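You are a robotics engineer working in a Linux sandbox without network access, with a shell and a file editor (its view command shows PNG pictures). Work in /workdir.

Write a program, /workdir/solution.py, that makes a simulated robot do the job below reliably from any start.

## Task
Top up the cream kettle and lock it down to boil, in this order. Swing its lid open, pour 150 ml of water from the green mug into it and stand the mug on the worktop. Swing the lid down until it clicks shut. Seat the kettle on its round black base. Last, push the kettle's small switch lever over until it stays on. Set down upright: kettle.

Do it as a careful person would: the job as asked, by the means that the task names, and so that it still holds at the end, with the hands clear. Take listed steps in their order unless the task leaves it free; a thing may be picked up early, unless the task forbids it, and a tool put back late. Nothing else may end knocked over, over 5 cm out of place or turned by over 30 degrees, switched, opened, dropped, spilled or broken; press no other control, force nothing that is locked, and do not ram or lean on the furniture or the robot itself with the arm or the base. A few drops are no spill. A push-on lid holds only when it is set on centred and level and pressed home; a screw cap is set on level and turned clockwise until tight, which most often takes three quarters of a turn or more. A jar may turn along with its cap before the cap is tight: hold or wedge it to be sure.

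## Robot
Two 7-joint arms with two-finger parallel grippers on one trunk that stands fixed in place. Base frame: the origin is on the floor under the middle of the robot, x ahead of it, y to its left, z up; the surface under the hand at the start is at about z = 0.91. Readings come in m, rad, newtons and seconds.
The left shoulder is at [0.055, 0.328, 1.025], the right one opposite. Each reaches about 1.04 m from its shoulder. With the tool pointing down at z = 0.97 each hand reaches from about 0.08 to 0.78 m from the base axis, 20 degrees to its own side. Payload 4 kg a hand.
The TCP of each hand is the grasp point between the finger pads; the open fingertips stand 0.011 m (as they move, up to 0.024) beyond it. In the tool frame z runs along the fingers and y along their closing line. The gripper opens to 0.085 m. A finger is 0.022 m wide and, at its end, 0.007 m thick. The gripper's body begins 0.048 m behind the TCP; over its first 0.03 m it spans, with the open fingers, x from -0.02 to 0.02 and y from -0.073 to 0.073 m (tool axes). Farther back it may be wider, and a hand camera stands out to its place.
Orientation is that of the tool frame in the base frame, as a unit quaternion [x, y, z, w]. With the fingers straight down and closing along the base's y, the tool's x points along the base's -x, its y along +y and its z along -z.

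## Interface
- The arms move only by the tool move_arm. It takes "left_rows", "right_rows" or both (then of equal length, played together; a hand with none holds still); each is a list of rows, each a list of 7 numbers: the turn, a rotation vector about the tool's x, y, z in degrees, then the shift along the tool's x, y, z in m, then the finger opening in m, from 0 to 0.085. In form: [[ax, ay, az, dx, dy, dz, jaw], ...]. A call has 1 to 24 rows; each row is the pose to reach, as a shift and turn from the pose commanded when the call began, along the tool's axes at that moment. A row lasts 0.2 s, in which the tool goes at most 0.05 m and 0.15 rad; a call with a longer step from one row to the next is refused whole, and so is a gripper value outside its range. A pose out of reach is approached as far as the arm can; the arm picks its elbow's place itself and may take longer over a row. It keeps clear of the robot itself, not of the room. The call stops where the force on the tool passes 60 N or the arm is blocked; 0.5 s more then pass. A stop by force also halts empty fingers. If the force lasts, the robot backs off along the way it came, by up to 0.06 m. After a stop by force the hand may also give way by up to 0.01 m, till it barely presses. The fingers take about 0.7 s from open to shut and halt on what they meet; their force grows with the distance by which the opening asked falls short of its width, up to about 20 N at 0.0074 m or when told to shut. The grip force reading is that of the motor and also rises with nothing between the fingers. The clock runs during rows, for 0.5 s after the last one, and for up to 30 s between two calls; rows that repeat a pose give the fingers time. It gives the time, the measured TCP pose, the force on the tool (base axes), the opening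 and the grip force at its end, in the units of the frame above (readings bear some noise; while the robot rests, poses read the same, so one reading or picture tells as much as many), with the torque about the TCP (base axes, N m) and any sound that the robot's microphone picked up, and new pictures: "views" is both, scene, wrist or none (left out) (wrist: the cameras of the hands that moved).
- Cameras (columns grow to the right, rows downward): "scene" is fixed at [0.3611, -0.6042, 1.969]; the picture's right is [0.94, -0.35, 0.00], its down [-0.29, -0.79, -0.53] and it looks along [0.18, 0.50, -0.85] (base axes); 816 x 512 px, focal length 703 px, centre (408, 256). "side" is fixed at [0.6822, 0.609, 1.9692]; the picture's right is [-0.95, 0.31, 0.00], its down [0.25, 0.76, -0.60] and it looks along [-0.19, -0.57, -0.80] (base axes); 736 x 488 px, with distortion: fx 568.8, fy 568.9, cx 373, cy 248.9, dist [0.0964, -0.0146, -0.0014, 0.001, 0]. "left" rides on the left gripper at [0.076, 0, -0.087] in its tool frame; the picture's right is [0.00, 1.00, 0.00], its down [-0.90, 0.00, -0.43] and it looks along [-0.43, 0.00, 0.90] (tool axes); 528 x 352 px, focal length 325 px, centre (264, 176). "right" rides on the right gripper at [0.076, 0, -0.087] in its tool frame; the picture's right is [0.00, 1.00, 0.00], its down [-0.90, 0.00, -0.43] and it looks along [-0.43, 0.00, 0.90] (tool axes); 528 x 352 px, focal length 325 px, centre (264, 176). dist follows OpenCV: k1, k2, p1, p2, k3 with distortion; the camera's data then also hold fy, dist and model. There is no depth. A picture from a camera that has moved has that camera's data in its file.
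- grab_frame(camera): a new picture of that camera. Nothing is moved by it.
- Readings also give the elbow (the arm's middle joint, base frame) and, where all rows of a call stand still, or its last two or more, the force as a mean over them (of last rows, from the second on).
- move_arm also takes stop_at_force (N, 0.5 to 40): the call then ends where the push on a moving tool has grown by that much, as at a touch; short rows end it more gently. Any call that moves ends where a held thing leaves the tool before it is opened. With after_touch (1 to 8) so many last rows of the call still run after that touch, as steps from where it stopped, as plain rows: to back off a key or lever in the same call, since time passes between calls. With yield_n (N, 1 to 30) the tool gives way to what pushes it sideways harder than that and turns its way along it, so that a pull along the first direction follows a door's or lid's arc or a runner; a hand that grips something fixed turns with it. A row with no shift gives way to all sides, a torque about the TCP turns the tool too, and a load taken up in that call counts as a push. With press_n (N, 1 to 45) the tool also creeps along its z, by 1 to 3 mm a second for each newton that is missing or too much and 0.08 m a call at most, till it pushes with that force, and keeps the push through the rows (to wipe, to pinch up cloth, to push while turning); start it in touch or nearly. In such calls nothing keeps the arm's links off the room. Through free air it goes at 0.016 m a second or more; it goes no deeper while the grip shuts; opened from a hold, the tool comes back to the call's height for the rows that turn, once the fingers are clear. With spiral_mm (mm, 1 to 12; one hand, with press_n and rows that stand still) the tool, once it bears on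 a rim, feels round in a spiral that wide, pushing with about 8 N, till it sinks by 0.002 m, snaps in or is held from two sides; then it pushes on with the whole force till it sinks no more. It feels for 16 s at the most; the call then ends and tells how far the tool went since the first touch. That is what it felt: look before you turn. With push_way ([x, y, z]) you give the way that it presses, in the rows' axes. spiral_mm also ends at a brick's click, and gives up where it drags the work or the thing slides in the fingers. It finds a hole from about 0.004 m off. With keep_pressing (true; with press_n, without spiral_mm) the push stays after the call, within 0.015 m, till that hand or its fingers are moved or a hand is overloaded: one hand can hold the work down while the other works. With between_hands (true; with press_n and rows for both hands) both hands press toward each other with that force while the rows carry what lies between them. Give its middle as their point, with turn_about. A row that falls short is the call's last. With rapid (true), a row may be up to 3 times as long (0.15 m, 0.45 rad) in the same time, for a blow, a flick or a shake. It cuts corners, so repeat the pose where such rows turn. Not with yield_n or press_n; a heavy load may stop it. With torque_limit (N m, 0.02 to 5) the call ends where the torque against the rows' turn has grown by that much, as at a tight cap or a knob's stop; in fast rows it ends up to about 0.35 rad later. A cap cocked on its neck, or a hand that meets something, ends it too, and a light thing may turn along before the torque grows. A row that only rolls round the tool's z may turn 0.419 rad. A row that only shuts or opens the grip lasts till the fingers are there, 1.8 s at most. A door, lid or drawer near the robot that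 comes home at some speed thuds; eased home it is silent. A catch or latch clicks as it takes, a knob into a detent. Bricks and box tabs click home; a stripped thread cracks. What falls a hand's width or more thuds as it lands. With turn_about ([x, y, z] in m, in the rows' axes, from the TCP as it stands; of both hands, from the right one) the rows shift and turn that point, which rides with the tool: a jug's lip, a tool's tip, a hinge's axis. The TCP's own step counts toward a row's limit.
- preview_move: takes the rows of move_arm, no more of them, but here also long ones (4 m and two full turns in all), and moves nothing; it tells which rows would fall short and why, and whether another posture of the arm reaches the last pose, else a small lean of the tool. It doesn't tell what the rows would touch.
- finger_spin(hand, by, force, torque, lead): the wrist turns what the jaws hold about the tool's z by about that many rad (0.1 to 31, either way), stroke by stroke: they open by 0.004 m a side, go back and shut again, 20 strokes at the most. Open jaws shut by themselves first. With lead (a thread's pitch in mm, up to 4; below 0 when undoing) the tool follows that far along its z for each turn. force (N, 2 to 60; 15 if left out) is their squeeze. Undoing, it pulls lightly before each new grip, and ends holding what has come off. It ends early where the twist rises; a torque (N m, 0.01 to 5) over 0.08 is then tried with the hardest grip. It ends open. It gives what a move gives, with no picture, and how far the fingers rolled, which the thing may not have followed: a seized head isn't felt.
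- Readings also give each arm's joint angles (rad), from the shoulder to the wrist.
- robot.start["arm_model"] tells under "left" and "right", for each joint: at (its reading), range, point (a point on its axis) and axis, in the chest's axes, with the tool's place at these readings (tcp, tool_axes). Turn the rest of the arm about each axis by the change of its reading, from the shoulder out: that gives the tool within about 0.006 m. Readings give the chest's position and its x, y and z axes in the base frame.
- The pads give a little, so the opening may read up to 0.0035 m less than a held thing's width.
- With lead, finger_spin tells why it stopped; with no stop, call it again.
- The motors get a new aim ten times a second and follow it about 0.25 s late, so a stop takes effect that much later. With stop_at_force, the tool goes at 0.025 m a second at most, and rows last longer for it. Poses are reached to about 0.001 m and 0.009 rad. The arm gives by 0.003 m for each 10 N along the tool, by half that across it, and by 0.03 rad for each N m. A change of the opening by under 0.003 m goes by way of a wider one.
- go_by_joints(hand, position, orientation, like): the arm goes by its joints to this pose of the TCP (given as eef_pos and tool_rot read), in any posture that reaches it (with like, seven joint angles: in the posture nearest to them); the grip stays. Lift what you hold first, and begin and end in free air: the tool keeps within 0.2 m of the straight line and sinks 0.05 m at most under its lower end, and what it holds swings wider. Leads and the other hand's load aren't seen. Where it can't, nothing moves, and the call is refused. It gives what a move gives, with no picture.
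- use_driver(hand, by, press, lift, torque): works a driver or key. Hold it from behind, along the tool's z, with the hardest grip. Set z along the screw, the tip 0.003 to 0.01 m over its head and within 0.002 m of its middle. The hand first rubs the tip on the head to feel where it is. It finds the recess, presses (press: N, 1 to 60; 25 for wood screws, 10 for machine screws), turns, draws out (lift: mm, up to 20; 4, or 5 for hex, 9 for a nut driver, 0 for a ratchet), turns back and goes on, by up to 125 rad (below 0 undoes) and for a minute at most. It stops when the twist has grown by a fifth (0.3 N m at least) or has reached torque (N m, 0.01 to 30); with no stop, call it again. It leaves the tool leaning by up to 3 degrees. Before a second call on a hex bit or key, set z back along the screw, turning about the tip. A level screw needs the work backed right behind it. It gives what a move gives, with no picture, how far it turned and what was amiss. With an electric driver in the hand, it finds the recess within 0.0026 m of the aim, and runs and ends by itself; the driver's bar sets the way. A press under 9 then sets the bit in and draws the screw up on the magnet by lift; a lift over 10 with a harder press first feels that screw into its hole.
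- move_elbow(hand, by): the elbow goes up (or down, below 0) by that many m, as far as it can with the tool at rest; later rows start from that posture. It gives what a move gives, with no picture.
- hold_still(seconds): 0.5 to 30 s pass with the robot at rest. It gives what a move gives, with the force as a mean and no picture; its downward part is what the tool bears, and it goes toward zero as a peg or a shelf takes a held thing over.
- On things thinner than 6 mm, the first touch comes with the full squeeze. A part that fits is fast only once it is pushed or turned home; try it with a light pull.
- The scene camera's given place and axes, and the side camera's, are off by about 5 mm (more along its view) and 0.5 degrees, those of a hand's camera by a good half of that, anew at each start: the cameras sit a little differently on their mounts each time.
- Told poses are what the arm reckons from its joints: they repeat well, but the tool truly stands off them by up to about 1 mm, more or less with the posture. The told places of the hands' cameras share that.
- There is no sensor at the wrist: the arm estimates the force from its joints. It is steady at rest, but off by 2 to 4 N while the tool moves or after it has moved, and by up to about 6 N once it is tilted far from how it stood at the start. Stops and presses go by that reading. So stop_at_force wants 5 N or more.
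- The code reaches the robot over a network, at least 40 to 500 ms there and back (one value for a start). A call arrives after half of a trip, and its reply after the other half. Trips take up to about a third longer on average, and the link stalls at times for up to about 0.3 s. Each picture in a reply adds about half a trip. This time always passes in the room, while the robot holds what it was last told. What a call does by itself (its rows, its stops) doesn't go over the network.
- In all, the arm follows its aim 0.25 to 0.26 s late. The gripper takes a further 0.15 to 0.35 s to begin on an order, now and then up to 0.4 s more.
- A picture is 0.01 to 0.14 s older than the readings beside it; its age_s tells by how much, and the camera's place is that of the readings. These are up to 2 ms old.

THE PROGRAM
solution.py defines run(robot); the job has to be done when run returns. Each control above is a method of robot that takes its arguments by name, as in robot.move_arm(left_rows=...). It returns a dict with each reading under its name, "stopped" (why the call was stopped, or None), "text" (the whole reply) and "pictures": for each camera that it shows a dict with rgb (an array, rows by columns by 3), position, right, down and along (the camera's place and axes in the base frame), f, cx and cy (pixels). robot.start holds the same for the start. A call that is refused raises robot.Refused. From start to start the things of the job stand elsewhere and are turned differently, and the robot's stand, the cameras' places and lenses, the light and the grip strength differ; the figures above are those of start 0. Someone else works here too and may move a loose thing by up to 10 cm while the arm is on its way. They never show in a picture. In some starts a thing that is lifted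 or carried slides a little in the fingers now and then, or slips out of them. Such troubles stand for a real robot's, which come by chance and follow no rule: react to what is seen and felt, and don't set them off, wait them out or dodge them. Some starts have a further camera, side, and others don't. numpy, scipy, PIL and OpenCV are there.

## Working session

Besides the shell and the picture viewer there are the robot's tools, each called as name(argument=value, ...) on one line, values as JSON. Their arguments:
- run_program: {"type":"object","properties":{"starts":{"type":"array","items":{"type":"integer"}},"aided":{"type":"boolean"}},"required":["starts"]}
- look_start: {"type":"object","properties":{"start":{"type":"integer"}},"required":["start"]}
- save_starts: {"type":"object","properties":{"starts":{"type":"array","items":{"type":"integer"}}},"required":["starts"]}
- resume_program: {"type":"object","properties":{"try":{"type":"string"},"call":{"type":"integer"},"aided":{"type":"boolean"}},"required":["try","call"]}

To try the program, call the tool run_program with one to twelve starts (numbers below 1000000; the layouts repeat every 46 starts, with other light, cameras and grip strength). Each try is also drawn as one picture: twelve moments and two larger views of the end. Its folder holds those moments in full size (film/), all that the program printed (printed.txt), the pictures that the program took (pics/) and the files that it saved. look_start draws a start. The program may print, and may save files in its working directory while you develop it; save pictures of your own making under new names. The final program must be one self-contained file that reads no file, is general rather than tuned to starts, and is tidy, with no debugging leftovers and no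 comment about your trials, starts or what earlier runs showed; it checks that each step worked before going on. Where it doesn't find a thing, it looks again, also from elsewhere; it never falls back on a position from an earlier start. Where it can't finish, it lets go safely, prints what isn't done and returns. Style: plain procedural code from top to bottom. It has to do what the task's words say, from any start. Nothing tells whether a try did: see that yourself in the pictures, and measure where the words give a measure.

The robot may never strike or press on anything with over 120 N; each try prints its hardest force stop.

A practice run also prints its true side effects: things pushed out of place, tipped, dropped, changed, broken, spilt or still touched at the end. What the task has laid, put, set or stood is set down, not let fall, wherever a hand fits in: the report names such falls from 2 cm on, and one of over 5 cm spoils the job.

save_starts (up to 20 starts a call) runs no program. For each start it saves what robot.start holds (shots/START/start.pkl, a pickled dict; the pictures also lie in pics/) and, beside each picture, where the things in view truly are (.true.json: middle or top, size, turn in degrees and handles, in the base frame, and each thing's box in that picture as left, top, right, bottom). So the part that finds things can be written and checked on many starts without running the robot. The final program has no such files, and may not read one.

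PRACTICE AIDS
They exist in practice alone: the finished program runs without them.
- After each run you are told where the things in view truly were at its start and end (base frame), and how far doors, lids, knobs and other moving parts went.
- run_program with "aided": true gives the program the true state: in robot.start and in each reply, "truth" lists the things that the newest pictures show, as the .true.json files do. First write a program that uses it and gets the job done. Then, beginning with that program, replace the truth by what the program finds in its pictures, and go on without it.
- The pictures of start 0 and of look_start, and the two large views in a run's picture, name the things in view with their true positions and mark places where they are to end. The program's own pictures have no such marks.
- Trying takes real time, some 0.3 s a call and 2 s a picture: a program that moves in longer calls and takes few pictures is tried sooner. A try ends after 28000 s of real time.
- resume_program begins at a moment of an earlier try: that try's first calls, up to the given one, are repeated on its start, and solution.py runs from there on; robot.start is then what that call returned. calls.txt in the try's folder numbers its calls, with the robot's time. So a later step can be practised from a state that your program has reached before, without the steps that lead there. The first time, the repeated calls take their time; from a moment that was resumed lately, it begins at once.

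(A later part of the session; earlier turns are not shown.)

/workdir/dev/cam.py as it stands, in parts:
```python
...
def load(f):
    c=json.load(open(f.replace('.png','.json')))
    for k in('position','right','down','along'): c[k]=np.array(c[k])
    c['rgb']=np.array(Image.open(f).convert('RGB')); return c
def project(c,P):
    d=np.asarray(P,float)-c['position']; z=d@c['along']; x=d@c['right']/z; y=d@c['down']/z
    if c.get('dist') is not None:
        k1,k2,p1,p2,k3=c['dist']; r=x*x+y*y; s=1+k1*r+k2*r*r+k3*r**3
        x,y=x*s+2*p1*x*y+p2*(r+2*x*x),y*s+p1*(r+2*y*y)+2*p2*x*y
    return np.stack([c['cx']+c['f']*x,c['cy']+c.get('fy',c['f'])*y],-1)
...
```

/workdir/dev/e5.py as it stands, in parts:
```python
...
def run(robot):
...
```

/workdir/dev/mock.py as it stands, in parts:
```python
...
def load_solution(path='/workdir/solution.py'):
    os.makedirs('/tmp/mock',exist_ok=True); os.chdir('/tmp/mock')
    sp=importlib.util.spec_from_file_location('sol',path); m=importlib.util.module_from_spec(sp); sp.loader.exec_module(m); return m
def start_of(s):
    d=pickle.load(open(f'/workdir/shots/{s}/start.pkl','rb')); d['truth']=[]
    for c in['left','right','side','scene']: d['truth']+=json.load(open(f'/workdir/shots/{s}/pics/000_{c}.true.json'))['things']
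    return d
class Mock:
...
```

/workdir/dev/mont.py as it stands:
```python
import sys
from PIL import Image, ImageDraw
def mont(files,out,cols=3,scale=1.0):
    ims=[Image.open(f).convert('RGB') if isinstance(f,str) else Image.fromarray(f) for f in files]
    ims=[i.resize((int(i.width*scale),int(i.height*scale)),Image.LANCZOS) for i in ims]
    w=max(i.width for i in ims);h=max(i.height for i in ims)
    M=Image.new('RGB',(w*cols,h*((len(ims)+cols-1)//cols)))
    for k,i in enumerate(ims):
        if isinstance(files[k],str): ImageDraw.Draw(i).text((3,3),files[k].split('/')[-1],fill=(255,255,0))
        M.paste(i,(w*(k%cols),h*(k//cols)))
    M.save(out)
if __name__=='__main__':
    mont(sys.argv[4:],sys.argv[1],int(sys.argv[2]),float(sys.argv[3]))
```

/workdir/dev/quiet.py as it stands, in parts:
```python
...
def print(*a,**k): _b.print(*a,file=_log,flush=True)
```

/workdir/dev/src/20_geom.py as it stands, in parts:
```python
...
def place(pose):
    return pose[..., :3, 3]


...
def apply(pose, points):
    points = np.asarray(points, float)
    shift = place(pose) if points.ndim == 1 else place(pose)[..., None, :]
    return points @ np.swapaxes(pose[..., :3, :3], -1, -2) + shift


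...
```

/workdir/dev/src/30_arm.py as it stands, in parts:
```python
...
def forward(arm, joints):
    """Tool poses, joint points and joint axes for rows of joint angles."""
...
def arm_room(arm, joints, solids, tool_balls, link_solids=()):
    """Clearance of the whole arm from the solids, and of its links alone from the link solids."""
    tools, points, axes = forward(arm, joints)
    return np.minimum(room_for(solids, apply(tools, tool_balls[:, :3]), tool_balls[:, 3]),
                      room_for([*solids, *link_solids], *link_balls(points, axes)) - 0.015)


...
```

View /workdir/view/a.png

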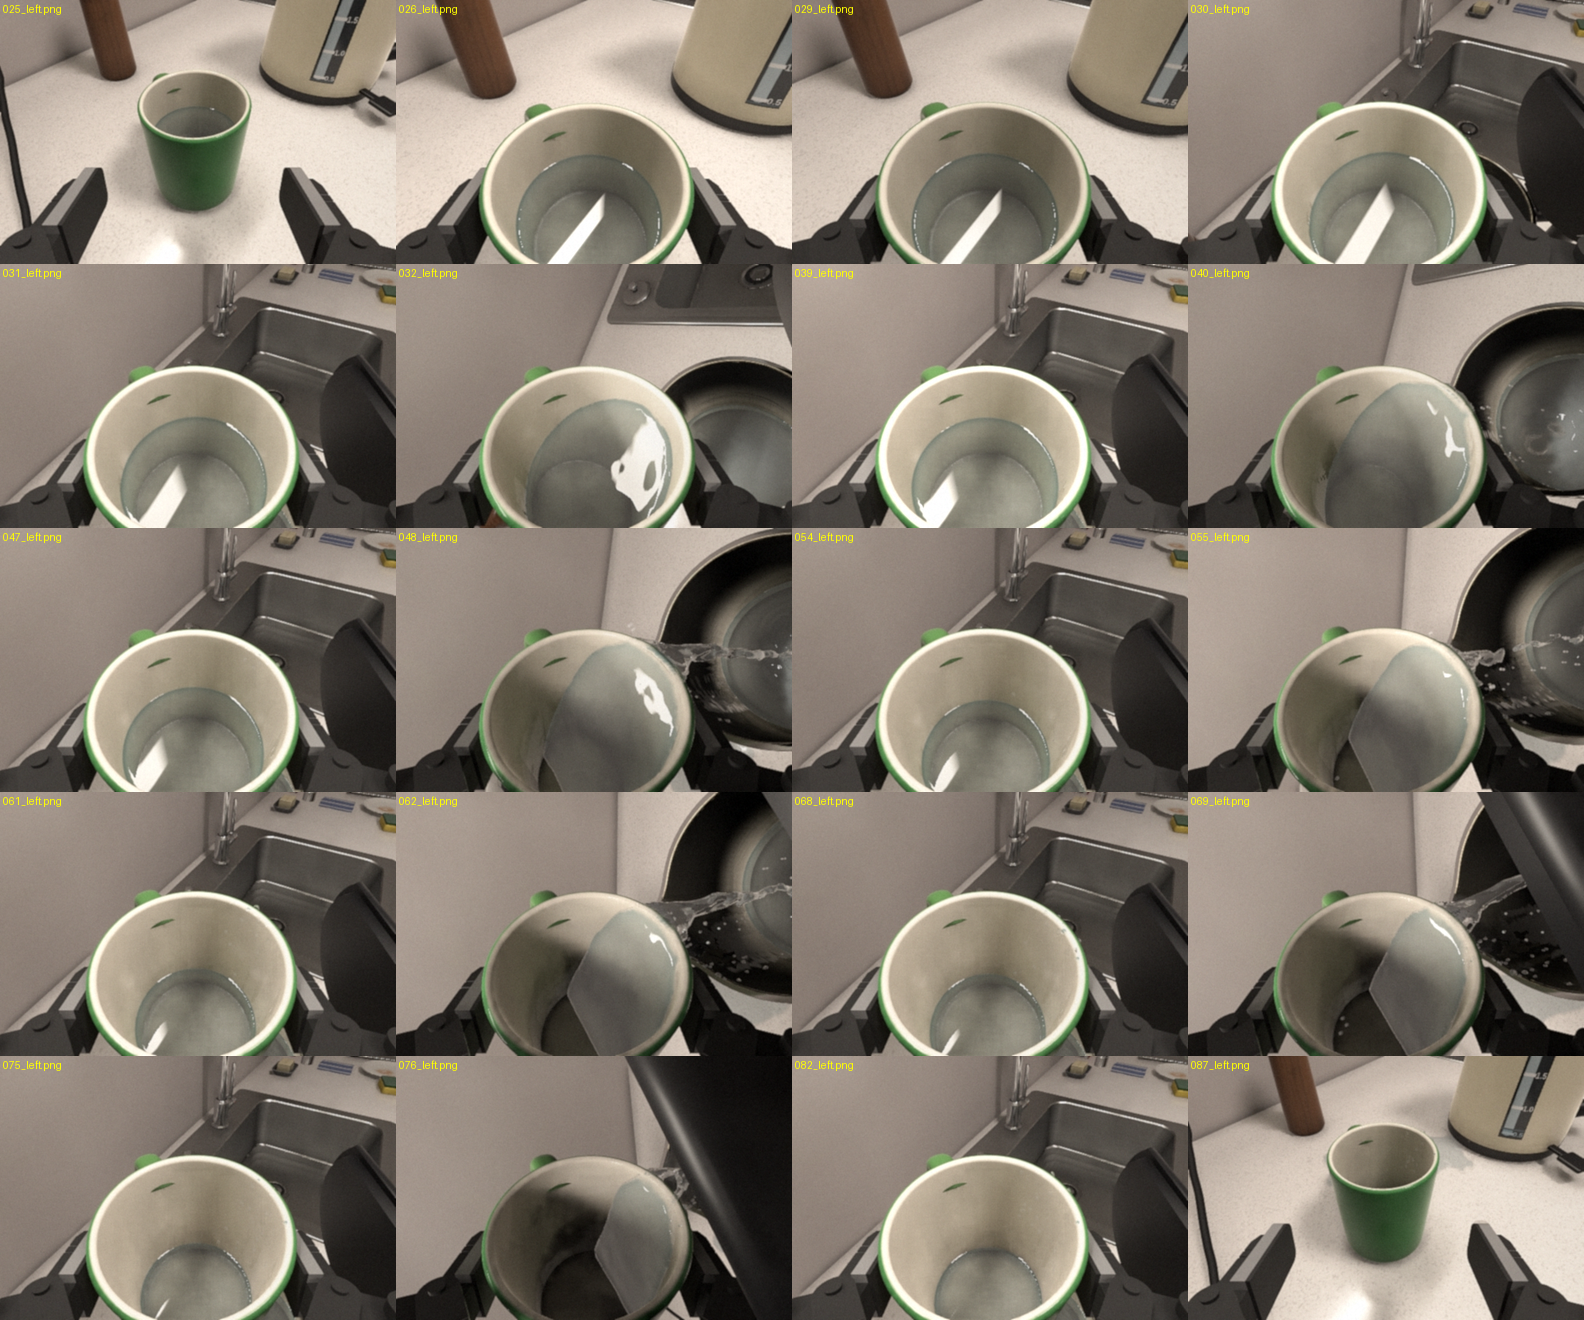

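View /workdir/view/b.png

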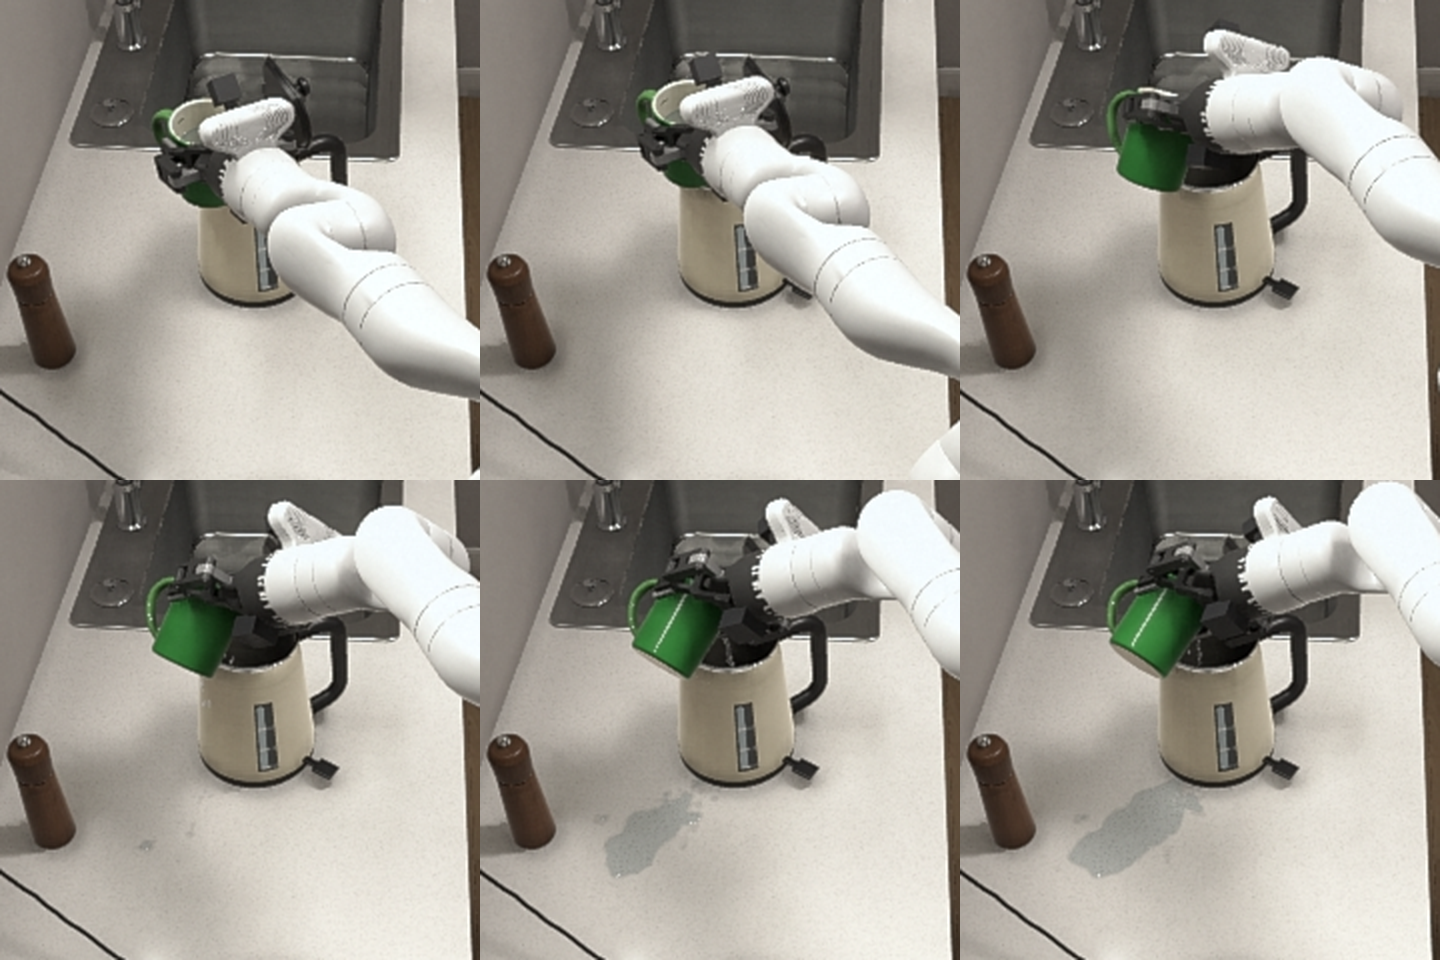

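```bash
cd /workdir; P=runs/010_start5/pics; python3 dev/mont.py view/a.png 2 1.5 $P/040_left.png $P/048_left.png $P/055_left.png $P/062_left.png; cat runs/010_start5/calls.txt | sed -n 18,32p | cut -c1-150; ls runs/010_start5/film; cat $P/031_left.json; ls -la --time-style=full-iso runs/010_start5/ runs/010_start5/pics | head -20
```

```text
18 52.2 s move_arm
19 54.7 s move_arm
20 54.8 s grab_frame
21 60.3 s move_arm
22 61.5 s move_arm
23 67.7 s move_arm
24 70.3 s hold_still
25 73.1 s hold_still
26 77.0 s move_arm
27 79.6 s hold_still
28 79.7 s grab_frame
29 85.1 s move_arm
30 87.7 s hold_still
31 90.3 s hold_still
32 94.0 s move_arm
00_0s.png
01_18s.png
02_41s.png
03_52s.png
04_62s.png
05_80s.png
06_90s.png
07_111s.png
08_128s.png
09_145s.png
10_170s.png
11_191s.png
{"position": [0.5663, -0.1297, 1.3044], "right": [-0.8654, -0.5011, 0.002], "down": [-0.3595, 0.6182, -0.699], "along": [0.3489, -0.6057, -0.7151], "f": 325.2, "cx": 264.0, "cy": 176.0, "age_s": 0.046}runs/010_start5/:
total 1500
drwxr-xr-x  4 agent agent    4096 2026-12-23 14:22:42.306087662 +0000 .
drwxr-xr-x 10 agent agent    4096 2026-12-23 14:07:31.830054384 +0000 ..
-rw-r--r--  1 agent agent    1436 1970-01-01 00:00:00.000000000 +0000 calls.txt
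drwxr-xr-x  2 agent agent    4096 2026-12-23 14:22:42.294087661 +0000 film
-rw-r--r--  1 agent agent 1458653 1970-01-01 00:00:00.000000000 +0000 film.png
-rw-r--r--  1 agent agent   14165 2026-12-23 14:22:09.238086453 +0000 log.txt
drwxr-xr-x  2 agent agent    4096 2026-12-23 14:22:09.232433389 +0000 pics
-rw-r--r--  1 agent agent       8 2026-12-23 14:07:33.374054441 +0000 printed.txt
-rw-r--r--  1 agent agent   30432 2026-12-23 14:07:31.836029336 +0000 solution.py

runs/010_start5/pics:
total 11468
drwxr-xr-x 2 agent agent   4096 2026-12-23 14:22:09.232433389 +0000 .
drwxr-xr-x 4 agent agent   4096 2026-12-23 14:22:42.306087662 +0000 ..
-rw-r--r-- 1 agent agent    195 1970-01-01 00:00:00.000000000 +0000 000_left.json
-rw-r--r-- 1 agent agent 254017 1970-01-01 00:00:00.000000000 +0000 000_left.png
-rw-r--r-- 1 agent agent    198 1970-01-01 00:00:00.000000000 +0000 000_right.json
-rw-r--r-- 1 agent agent 222897 1970-01-01 00:00:00.000000000 +0000 000_right.png
```

View /workdir/view/a.png

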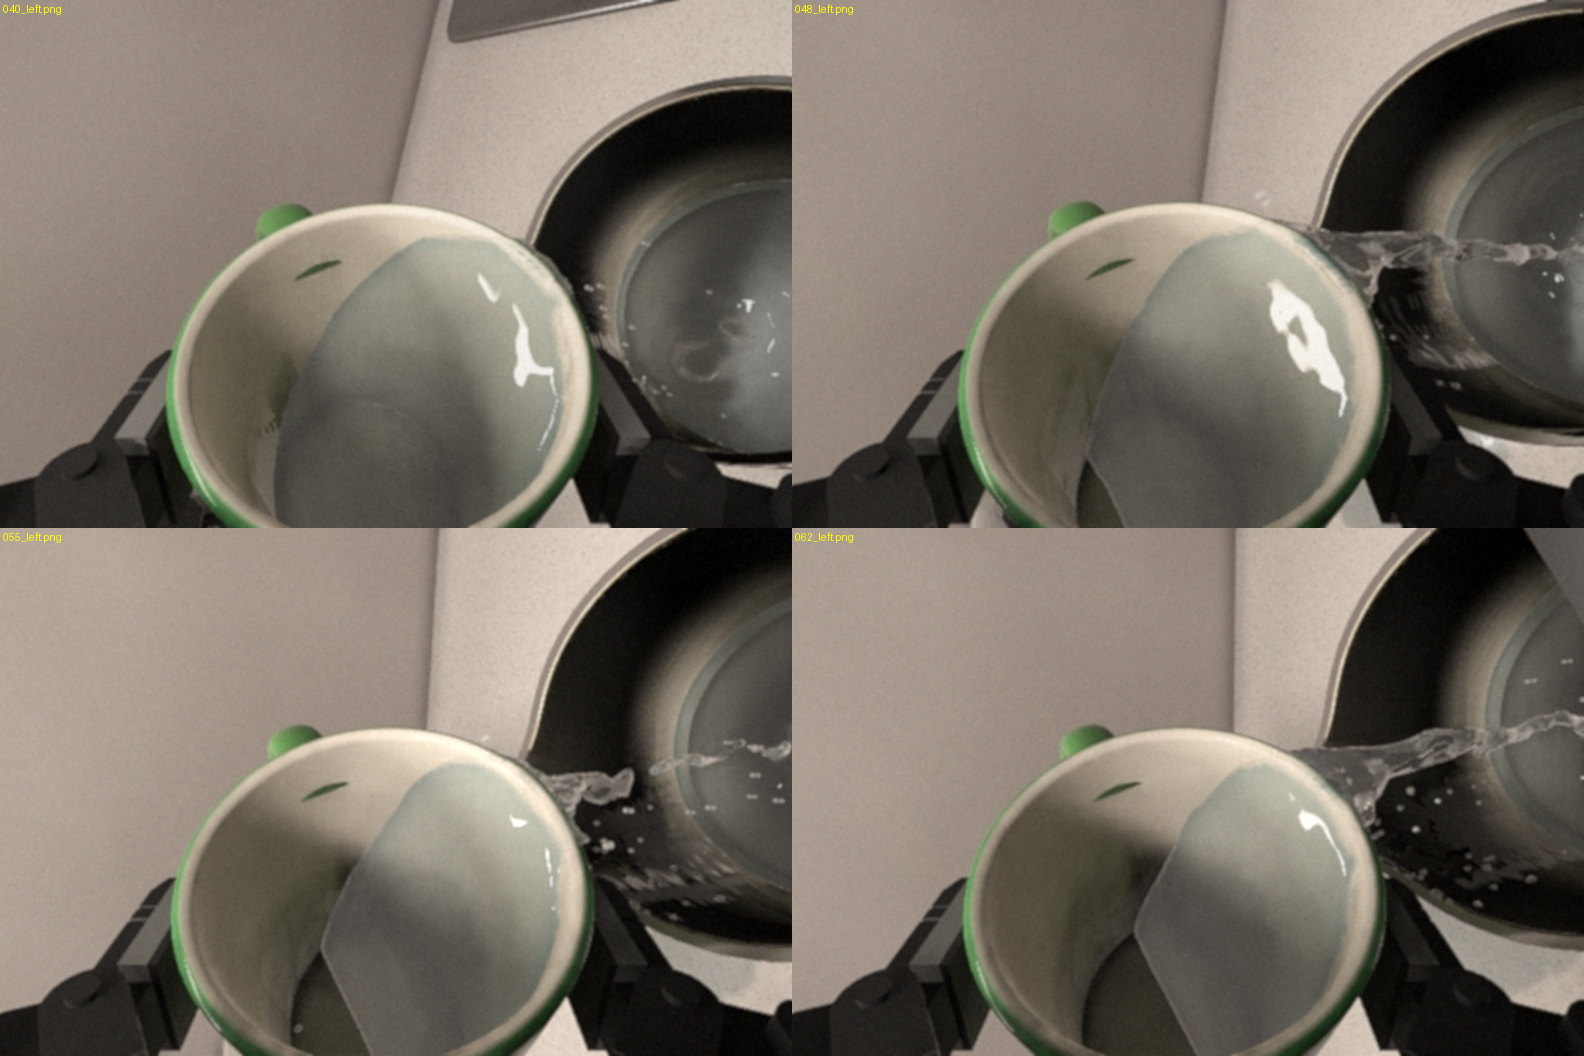

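```bash
cd /workdir; cat dev/cam.py; for r in runs/*; do echo $r $(stat -c %y $r/solution.py | cut -c12-19) $(stat -c %y $r/film | cut -c12-19) $(tail -1 $r/calls.txt) $(ls $r/pics/*.png | wc -l); done
python3 - <<'P'
from PIL import Image
P='/workdir/runs/010_start5/pics/'
ims=[Image.open(P+f'{n}_left.png').crop((100,120,410,352)).resize((930,696),Image.BICUBIC) for n in ['029','061']]
o=Image.new('RGB',(1860,696))
for i,m in enumerate(ims): o.paste(m,(i*930,0))
o.save('/workdir/view/b.png')
P
```

```text
import numpy as np, json, cv2
from PIL import Image
def load(f):
    c=json.load(open(f.replace('.png','.json')))
    for k in('position','right','down','along'): c[k]=np.array(c[k])
    c['rgb']=np.array(Image.open(f).convert('RGB')); return c
def project(c,P):
    d=np.asarray(P,float)-c['position']; z=d@c['along']; x=d@c['right']/z; y=d@c['down']/z
    if c.get('dist') is not None:
        k1,k2,p1,p2,k3=c['dist']; r=x*x+y*y; s=1+k1*r+k2*r*r+k3*r**3
        x,y=x*s+2*p1*x*y+p2*(r+2*x*x),y*s+p1*(r+2*y*y)+2*p2*x*y
    return np.stack([c['cx']+c['f']*x,c['cy']+c.get('fy',c['f'])*y],-1)
def ray(c,u,v):
    x,y=(u-c['cx'])/c['f'],(v-c['cy'])/c.get('fy',c['f'])
    if c.get('dist') is not None:
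        x,y=cv2.undistortPoints(np.array([[[x,y]]],float),np.eye(3),np.array(c['dist'],float)).ravel()
    return c['along']+x*c['right']+y*c['down']
def onplane(c,u,v,p0,n):
    d=ray(c,u,v); n=np.array(n,float); return c['position']+d*((np.array(p0)-c['position'])@n)/(d@n)
def rectify(c,o,ex,ey,xr,yr,res=3000,grid=0.01):
    xs=np.arange(xr[0],xr[1],1/res); ys=np.arange(yr[1],yr[0],-1/res)
    P=np.array(o)+xs[None,:,None]*np.array(ex)+ys[:,None,None]*np.array(ey)
    uv=project(c,P).astype(np.float32)-0.5
    im=cv2.remap(c['rgb'],uv[...,0],uv[...,1],cv2.INTER_CUBIC)
    im=(255*(im/255.)**0.7).astype(np.uint8)
    ov=im.copy()
    for g in np.arange(np.ceil(xr[0]/grid),xr[1]/grid):
        u=int(round((g*grid-xr[0])*res)); cv2.line(ov,(u,0),(u,len(ys)),(0,255,255) if g%5 else (255,0,0),1)
    for g in np.arange(np.ceil(yr[0]/grid),yr[1]/grid):
        v=int(round((yr[1]-g*grid)*res)); cv2.line(ov,(0,v),(len(xs),v),(0,255,255) if g%5 else (255,0,0),1)
    im=cv2.addWeighted(im,0.72,ov,0.28,0)
    for g in np.arange(np.ceil(xr[0]/grid),xr[1]/grid):
        if g%5==0: cv2.putText(im,f'{g*grid*1000:.0f}',(int((g*grid-xr[0])*res)+2,12),0,0.4,(255,255,0))
    for g in np.arange(np.ceil(yr[0]/grid),yr[1]/grid):
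        if g%5==0: cv2.putText(im,f'{g*grid*1000:.0f}',(0,int((yr[1]-g*grid)*res)-2),0,0.4,(255,255,0))
    return im
runs/003_start0 13:34:43 13:36:21 22 51.0 s hold_still 13
runs/004_start0 13:39:25 13:40:34 25 31.6 s grab_frame 14
runs/005_start0 13:41:42 13:45:25 67 118.7 s grab_frame 23
runs/006_start0 13:47:25 13:50:19 40 85.8 s move_arm 12
runs/007_start0 13:53:23 13:55:25 33 51.4 s move_arm 10
runs/008_start20 13:57:12 13:59:32 30 62.7 s move_arm 10
runs/009_start8 14:00:54 14:02:58 25 63.5 s move_arm 4
runs/010_start5 14:07:31 14:22:42 69 191.4 s move_arm 33
```

View /workdir/view/b.png

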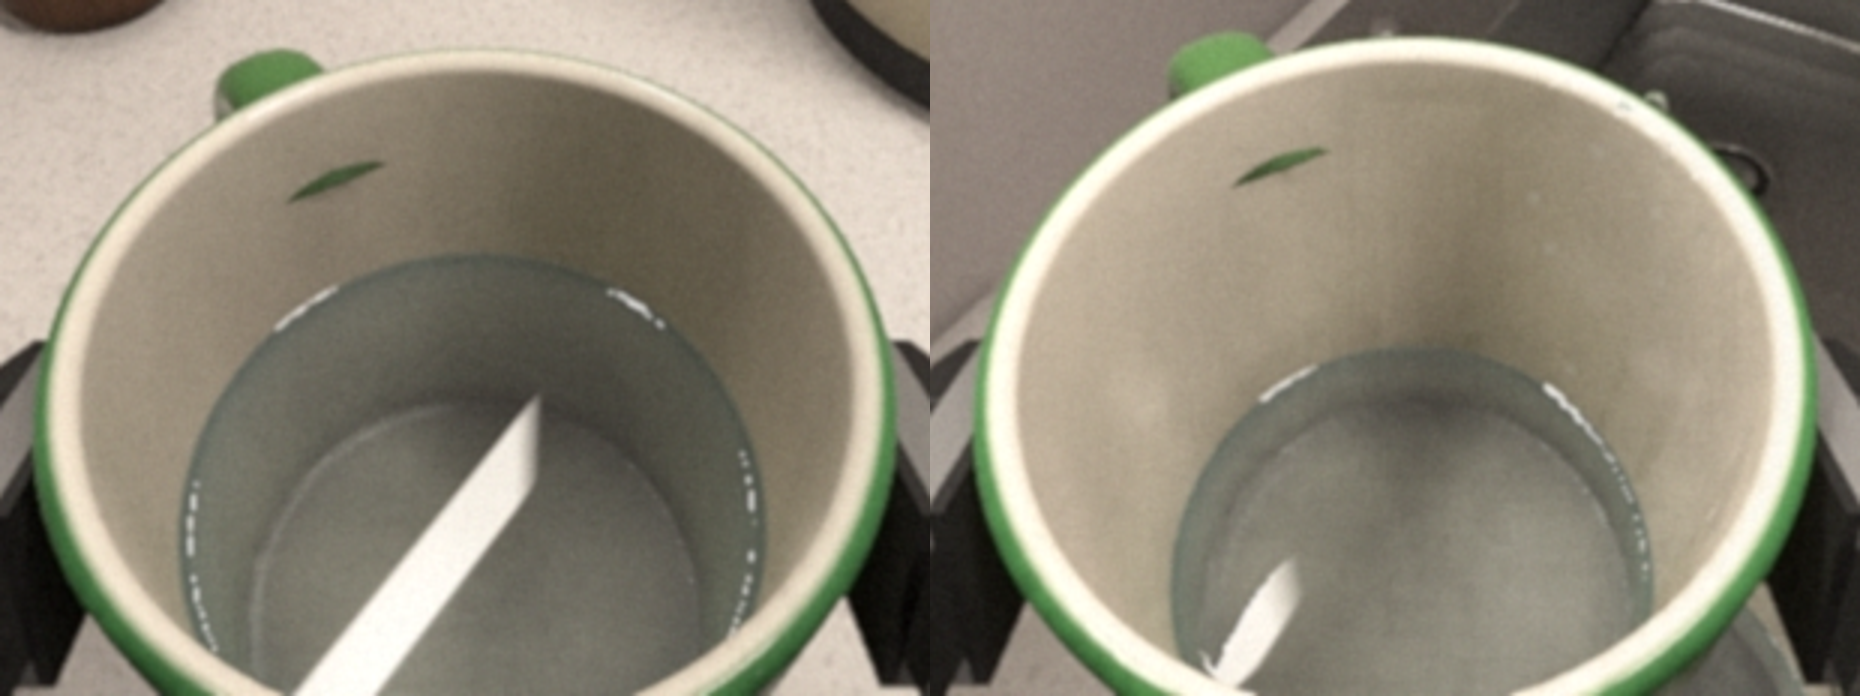

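```bash
cd /workdir; cat > dev/level.py <<'P'
import sys; sys.path.insert(0,'/workdir/dev')
import numpy as np, cv2
from cam import *
from scipy import ndimage
from scipy.optimize import least_squares
from scipy.spatial.transform import Rotation
def samp(im,uv): return ndimage.map_coordinates(im,[uv[...,1]-0.5,uv[...,0]-0.5],order=1,mode='constant',cval=np.nan)
A=np.radians(np.arange(0,360,4))
def ring(p,r,z):
    R=Rotation.from_rotvec([p[3],p[4],0]); return p[:3]+R.apply(np.c_[r*np.cos(A),r*np.sin(A),z+0*A])
def torus_edge(c,p,side,R0=0.037,t=0.002):
    P=ring(p,R0,-t); T=np.roll(P,-1,0)-np.roll(P,1,0); n=np.cross(T,P-c['position']); n/=np.linalg.norm(n,axis=1)[:,None]
    return P-side*t*n
def normals(uv):
    t=np.roll(uv,-1,0)-np.roll(uv,1,0); n=np.c_[t[:,1],-t[:,0]]; n/=np.linalg.norm(n,axis=1)[:,None]
    return n*np.sign(((uv-uv.mean(0))*n).sum())
def find(im,uv,n,w,sign):
    s=np.arange(-w,w+.01,0.25); v=samp(im,uv[:,None]+s[None,:,None]*n[:,None]); g=sign*np.gradient(v,axis=1)
    ok=np.isfinite(g).all(1); i=np.nan_to_num(g).argmax(1); return uv+s[i][:,None]*n,ok
def fit(c,top=None,verbose=False,rin=0.035):
    rgb=cv2.GaussianBlur(c['rgb'].astype(np.float32),(0,0),0.8); L=np.log(rgb[...,0]+10)
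    if top is None: top=c['position']+0.095*(c['along']+0.2*c['down'])
    p=np.r_[top,0,0]
    for w in(25,15,8,4,3,2):
        if w>4:
            uv=project(c,ring(p,0.037,0)); n=normals(uv); s=np.arange(-w,w+.01,0.5); v=samp(L,uv[:,None]+s[None,:,None]*n[:,None])
            g=np.minimum(v-samp(L,uv[:,None]+(s-8)[None,:,None]*n[:,None]),v-samp(L,uv[:,None]+(s+8)[None,:,None]*n[:,None])); ok=np.isfinite(g).all(1); q=uv+s[np.nan_to_num(g).argmax(1)][:,None]*n
            f=lambda x: np.r_[((project(c,ring(x,0.037,0))-q)*n).sum(1)[ok],x[3:]*30]
        else:
            data=[]
            for side in(-1,1):
                uv=project(c,torus_edge(c,p,side) if side<0 else ring(p,0.0382,-0.0004)); n=normals(uv); q,ok=find(L,uv,n,w,-side); data.append((side,q,n,ok))
            f=lambda x: np.concatenate([((project(c,torus_edge(c,x,side) if side<0 else ring(x,0.0382,-0.0004))-q)*n).sum(1)[ok] for side,q,n,ok in data])
        r=least_squares(f,p,loss='cauchy',f_scale=max(0.5,w/5),x_scale=[1e-3]*3+[.03]*2); p=r.x
    ax=Rotation.from_rotvec([p[3],p[4],0]).apply([0,0,1])
    def water(r,z):
        P=ring(p,r,z); return P-np.outer((P[:,2]-P[:,2].mean())/ax[2],ax)
    def vis(P):
        d=P-c['position']; X=c['position']+d*(((p[:3]-c['position'])@ax)/(d@ax))[:,None]; return np.linalg.norm(X-p[:3],axis=1)<0.032
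    zs=np.arange(-0.088,-0.01,0.0002); sc=[]
    for z in zs:
        a,b=water(rin,z+0.0006),water(rin,z-0.0006); v=vis(b); d=(samp(L,project(c,a))-samp(L,project(c,b)))[v]; sc.append(np.nanmean(np.clip(d,-.2,.2)) if v.sum()>8 else 0)
    z=zs[np.nanargmax(sc)]; x=np.array([rin,z])
    for w in(4,3,2):
        uv=project(c,water(*x)); n=normals(uv); q,ok=find(L,uv,n,w,1); ok&=vis(water(*x))
        r2=least_squares(lambda x:((project(c,water(*x))-q)*n).sum(1)[ok],x,loss='cauchy',f_scale=0.5,x_scale=1e-3); x=r2.x
    im=cv2.resize(c['rgb'],None,fx=2,fy=2,interpolation=cv2.INTER_CUBIC)
    for P,col in((torus_edge(c,p,-1),(255,0,0)),(torus_edge(c,p,1),(255,0,255)),(water(rin,z),(0,0,255)),(ring(p,rin,-0.089),(255,255,0))):
        for u in project(c,P)*2: cv2.circle(im,(int(u[0]),int(u[1])),1,col,-1)
    return p,z,x,np.median(abs(r.fun)),np.median(abs(r2.fun)),im
if __name__=='__main__':
    np.set_printoptions(suppress=True,precision=4); z0=None
    for f in sys.argv[1:]:
        c=load(f); p,z,x,e,e2,im=fit(c); z0=z if z0 is None else z0
        print(f[-12:],p[:3],np.degrees(p[3:]).round(1),'level',round(0.095+z,4),'free r,z',x+[0,0.095],'res',round(e,2),round(e2,2),'poured',round((z0-z)*np.pi*0.035**2*1e6,1))
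        Image.fromarray(im).save('/workdir/view/lv_'+f.split('/')[-1])
P
P=runs/010_start5/pics; python3 dev/level.py $P/0{29,31,39,47,54,61,68,75,82}_left.png; python3 dev/mont.py view/a.png 2 0.9 view/lv_029_left.png view/lv_082_left.png
```

```text
029_left.png [0.5885 0.0234 1.0101] [-0.7 -1.9] level 0.058 free r,z [0.0343 0.0595] res 1.16 0.64 poured 0.0
031_left.png [ 0.596  -0.1765  1.2296] [-1.4  0.3] level 0.0582 free r,z [0.035  0.0582] res 1.2 0.67 poured -0.8
039_left.png [ 0.5956 -0.1763  1.2297] [-1.6  0. ] level 0.0586 free r,z [0.0356 0.0576] res 1.36 0.3 poured -2.3
047_left.png [ 0.5955 -0.1759  1.2299] [-2.1 -0. ] level 0.053 free r,z [0.0359 0.0515] res 1.27 0.48 poured 19.2
054_left.png [ 0.5952 -0.1756  1.2293] [-3.9  0.2] level 0.0384 free r,z [0.0373 0.0341] res 1.39 0.71 poured 75.4
061_left.png [ 0.597  -0.1765  1.2287] [-4.5  1.4] level 0.0304 free r,z [0.0382 0.0246] res 1.43 0.86 poured 106.2
068_left.png [ 0.5969 -0.1771  1.2291] [-4.3  0.4] level 0.0228 free r,z [0.0376 0.0172] res 1.18 1.01 poured 135.5
075_left.png [ 0.5968 -0.1769  1.2289] [-4.3  0.6] level 0.0154 free r,z [0.0393 0.0063] res 1.61 0.76 poured 163.9
082_left.png [ 0.597  -0.1772  1.229 ] [-4.2  0.5] level 0.0088 free r,z [0.039  0.0003] res 1.34 0.96 poured 189.3
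```

View /workdir/view/a.png

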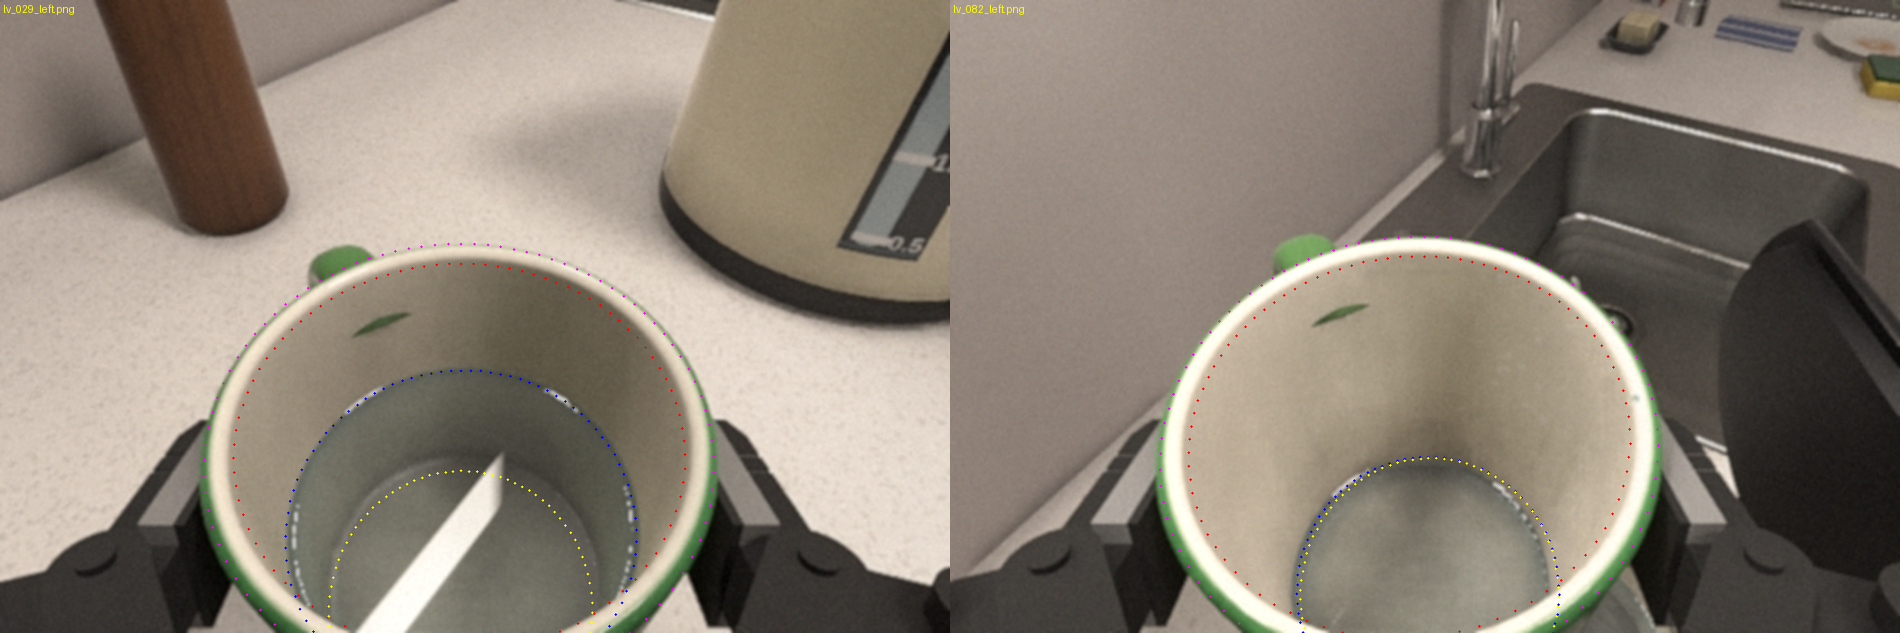

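```bash
cd /workdir; grep -E "#(9|1[0-6]) " runs/010_start5/log.txt | sed -e 's/F \[.*dq/dq/' ; python3 - <<'P'
import sys; sys.path.insert(0,'/workdir/dev')
from mock import *
S=load_solution(); m=Mock(S,5); print(m.q['left'], m.arm['left'].low,m.arm['left'].high)
old=S.joint_route
def jr(arm,start,goal,solids,balls):
    r=old(arm,start,goal,solids,balls); print('route',np.round([start]+r,2)); 
    line=np.linspace(start,goal,12); print(S.arm_room(arm,line,solids,balls).round(3)); print(S.place(S.forward(arm,line)[0]).round(2).tolist()); return r
S.joint_route=jr
S.run(m)
for s in range(0,12): d=start_of(s); print(np.round(d['left_joint angles'],1),np.round(d['right_joint angles'],1))
P
grep " go l" /tmp/mock/log.txt | sed -e 's/F \[.*dq/dq/'
```

```text
  #9 29.4 go  l [0.241, -0.0719, 1.4168] dq 0.03 q [1.83, -0.47, 0.38, 1.71, 0.49, 0.58, 1.76]
  #10 34.8 go  l [0.3373, 0.1393, 1.519] dq 1.4 q [0.28, -0.52, 0.3, 1.82, 1.69, -0.99, 0.26]
  #11 36.7 go  l [0.2448, 0.2543, 1.644] dq 0.5 q [0.3, -0.74, 0.39, 1.87, 1.31, -0.86, 0.65]
  #12 38.8 go  l [0.3101, 0.3751, 1.5628] dq 1.6 q [0.14, -0.54, 0.83, 1.94, 1.38, -1.35, 0.52]
  #13 40.6 go  l [0.0994, 0.4181, 1.5864] dq 0.96 q [-0.14, -0.75, 0.96, 2.05, 1.24, -1.67, 0.65]
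  #14 42.5 go  l [-0.0196, 0.6216, 1.4627] dq 1.42 q [0.17, -1.19, 1.42, 2.16, 1.38, -1.49, 1.04]
  #15 46.2 go  l [0.4966, 0.3094, 1.3808] dq 0.02 q [-0.21, -0.27, 0.26, 2.22, 1.09, -1.02, 0.57]
  #16 50.0 go  l [0.5394, 0.0854, 1.0132] dq 0.01 q [-0.63, 0.64, -0.93, 2.27, 0.82, -0.56, 0.06]
[ 1.885 -0.559  1.176  1.62   0.518  1.733  2.463] [-3.0543 -2.1991 -3.0543  0.0349 -3.0543 -2.042  -3.0543] [3.0543 2.1991 3.0543 2.5307 3.0543 2.042  3.0543]
2.9 0.8 route [[-1.89 -0.33 -1.38  1.57 -0.32  1.63 -2.65]
 [ 0.07  0.15  0.    1.32 -0.2   1.28  0.49]]
[0.055 0.043 0.041 0.048 0.062 0.079 0.085 0.085 0.085 0.074 0.056 0.038]
[[0.37, -0.34, 1.13], [0.38, -0.33, 1.15], [0.39, -0.33, 1.17], [0.4, -0.32, 1.19], [0.41, -0.32, 1.2], [0.43, -0.32, 1.21], [0.44, -0.31, 1.22], [0.46, -0.31, 1.22], [0.49, -0.3, 1.22], [0.51, -0.28, 1.21], [0.53, -0.26, 1.2], [0.55, -0.24, 1.19]]
route [[-0.09 -0.32  0.34  2.11 -1.04  0.9   1.5 ]
 [ 0.52 -0.34  0.83  1.59  0.13  1.42  0.34]]
[0.032 0.036 0.045 0.058 0.071 0.085 0.085 0.085 0.085 0.085 0.085 0.085]
[[0.45, -0.29, 1.21], [0.44, -0.29, 1.21], [0.43, -0.3, 1.21], [0.42, -0.31, 1.2], [0.42, -0.32, 1.2], [0.41, -0.34, 1.2], [0.4, -0.36, 1.19], [0.39, -0.38, 1.19], [0.38, -0.41, 1.19], [0.37, -0.44, 1.19], [0.36, -0.47, 1.19], [0.35, -0.5, 1.2]]
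route [[ 1.88 -0.56  1.18  1.62  0.52  1.73  2.46]
 [ 1.86 -0.48  0.39  1.71  0.52  0.58  1.73]
 [ 0.84 -1.97  0.31  2.15  1.65 -0.07  1.18]
 [-0.64  0.65 -0.94  2.27  0.8  -0.55  0.07]]
[ 0.016  0.042  0.074  0.085  0.085  0.085  0.085  0.028 -0.016 -0.008  0.02   0.009]
[[0.37, 0.34, 1.13], [0.4, 0.32, 1.15], [0.43, 0.29, 1.17], [0.46, 0.26, 1.17], [0.5, 0.23, 1.15], [0.52, 0.2, 1.11], [0.55, 0.17, 1.06], [0.56, 0.15, 1.0], [0.55, 0.13, 0.96], [0.55, 0.1, 0.94], [0.54, 0.09, 0.96], [0.54, 0.09, 1.01]]
[-1.9 -0.3 -1.4  1.6 -0.3  1.6 -2.6] [ 1.4 -0.1  1.3  1.6  0.1  1.6  3. ]
[ 1.9 -0.6  1.2  1.6  0.5  1.7  2.5] [-1.9 -0.3 -1.4  1.6 -0.3  1.6 -2.6]
[ 1.9 -0.6  1.2  1.6  0.5  1.7  2.5] [-1.9 -0.3 -1.4  1.6 -0.3  1.6 -2.6]
[ 1.8 -0.5  1.2  1.6  0.5  1.7  2.5] [-1.9 -0.3 -1.4  1.6 -0.3  1.6 -2.7]
[-1.9 -0.4 -1.4  1.6 -0.4  1.7 -2.6] [-1.9 -0.4 -1.3  1.6 -0.4  1.7 -2.6]
[ 1.9 -0.6  1.2  1.6  0.5  1.7  2.5] [-1.9 -0.3 -1.4  1.6 -0.3  1.6 -2.6]
[ 2.  -0.6  1.1  1.6  0.6  1.8  2.4] [-1.9 -0.4 -1.3  1.6 -0.4  1.7 -2.6]
[-1.9 -0.3 -1.4  1.6 -0.3  1.6 -2.7] [ 1.4 -0.1  1.3  1.6  0.1  1.6  3. ]
[ 1.9 -0.6  1.2  1.6  0.5  1.7  2.5] [-1.9 -0.3 -1.4  1.6 -0.3  1.6 -2.6]
[ 1.9 -0.6  1.2  1.6  0.5  1.7  2.5] [-1.9 -0.3 -1.4  1.6 -0.3  1.6 -2.6]
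[-1.9 -0.3 -1.4  1.6 -0.3  1.6 -2.6] [ 1.4 -0.1  1.3  1.6  0.1  1.6  3. ]
[-1.9 -0.3 -1.4  1.6 -0.3  1.6 -2.7] [-1.9 -0.4 -1.4  1.6 -0.3  1.6 -2.6]
```

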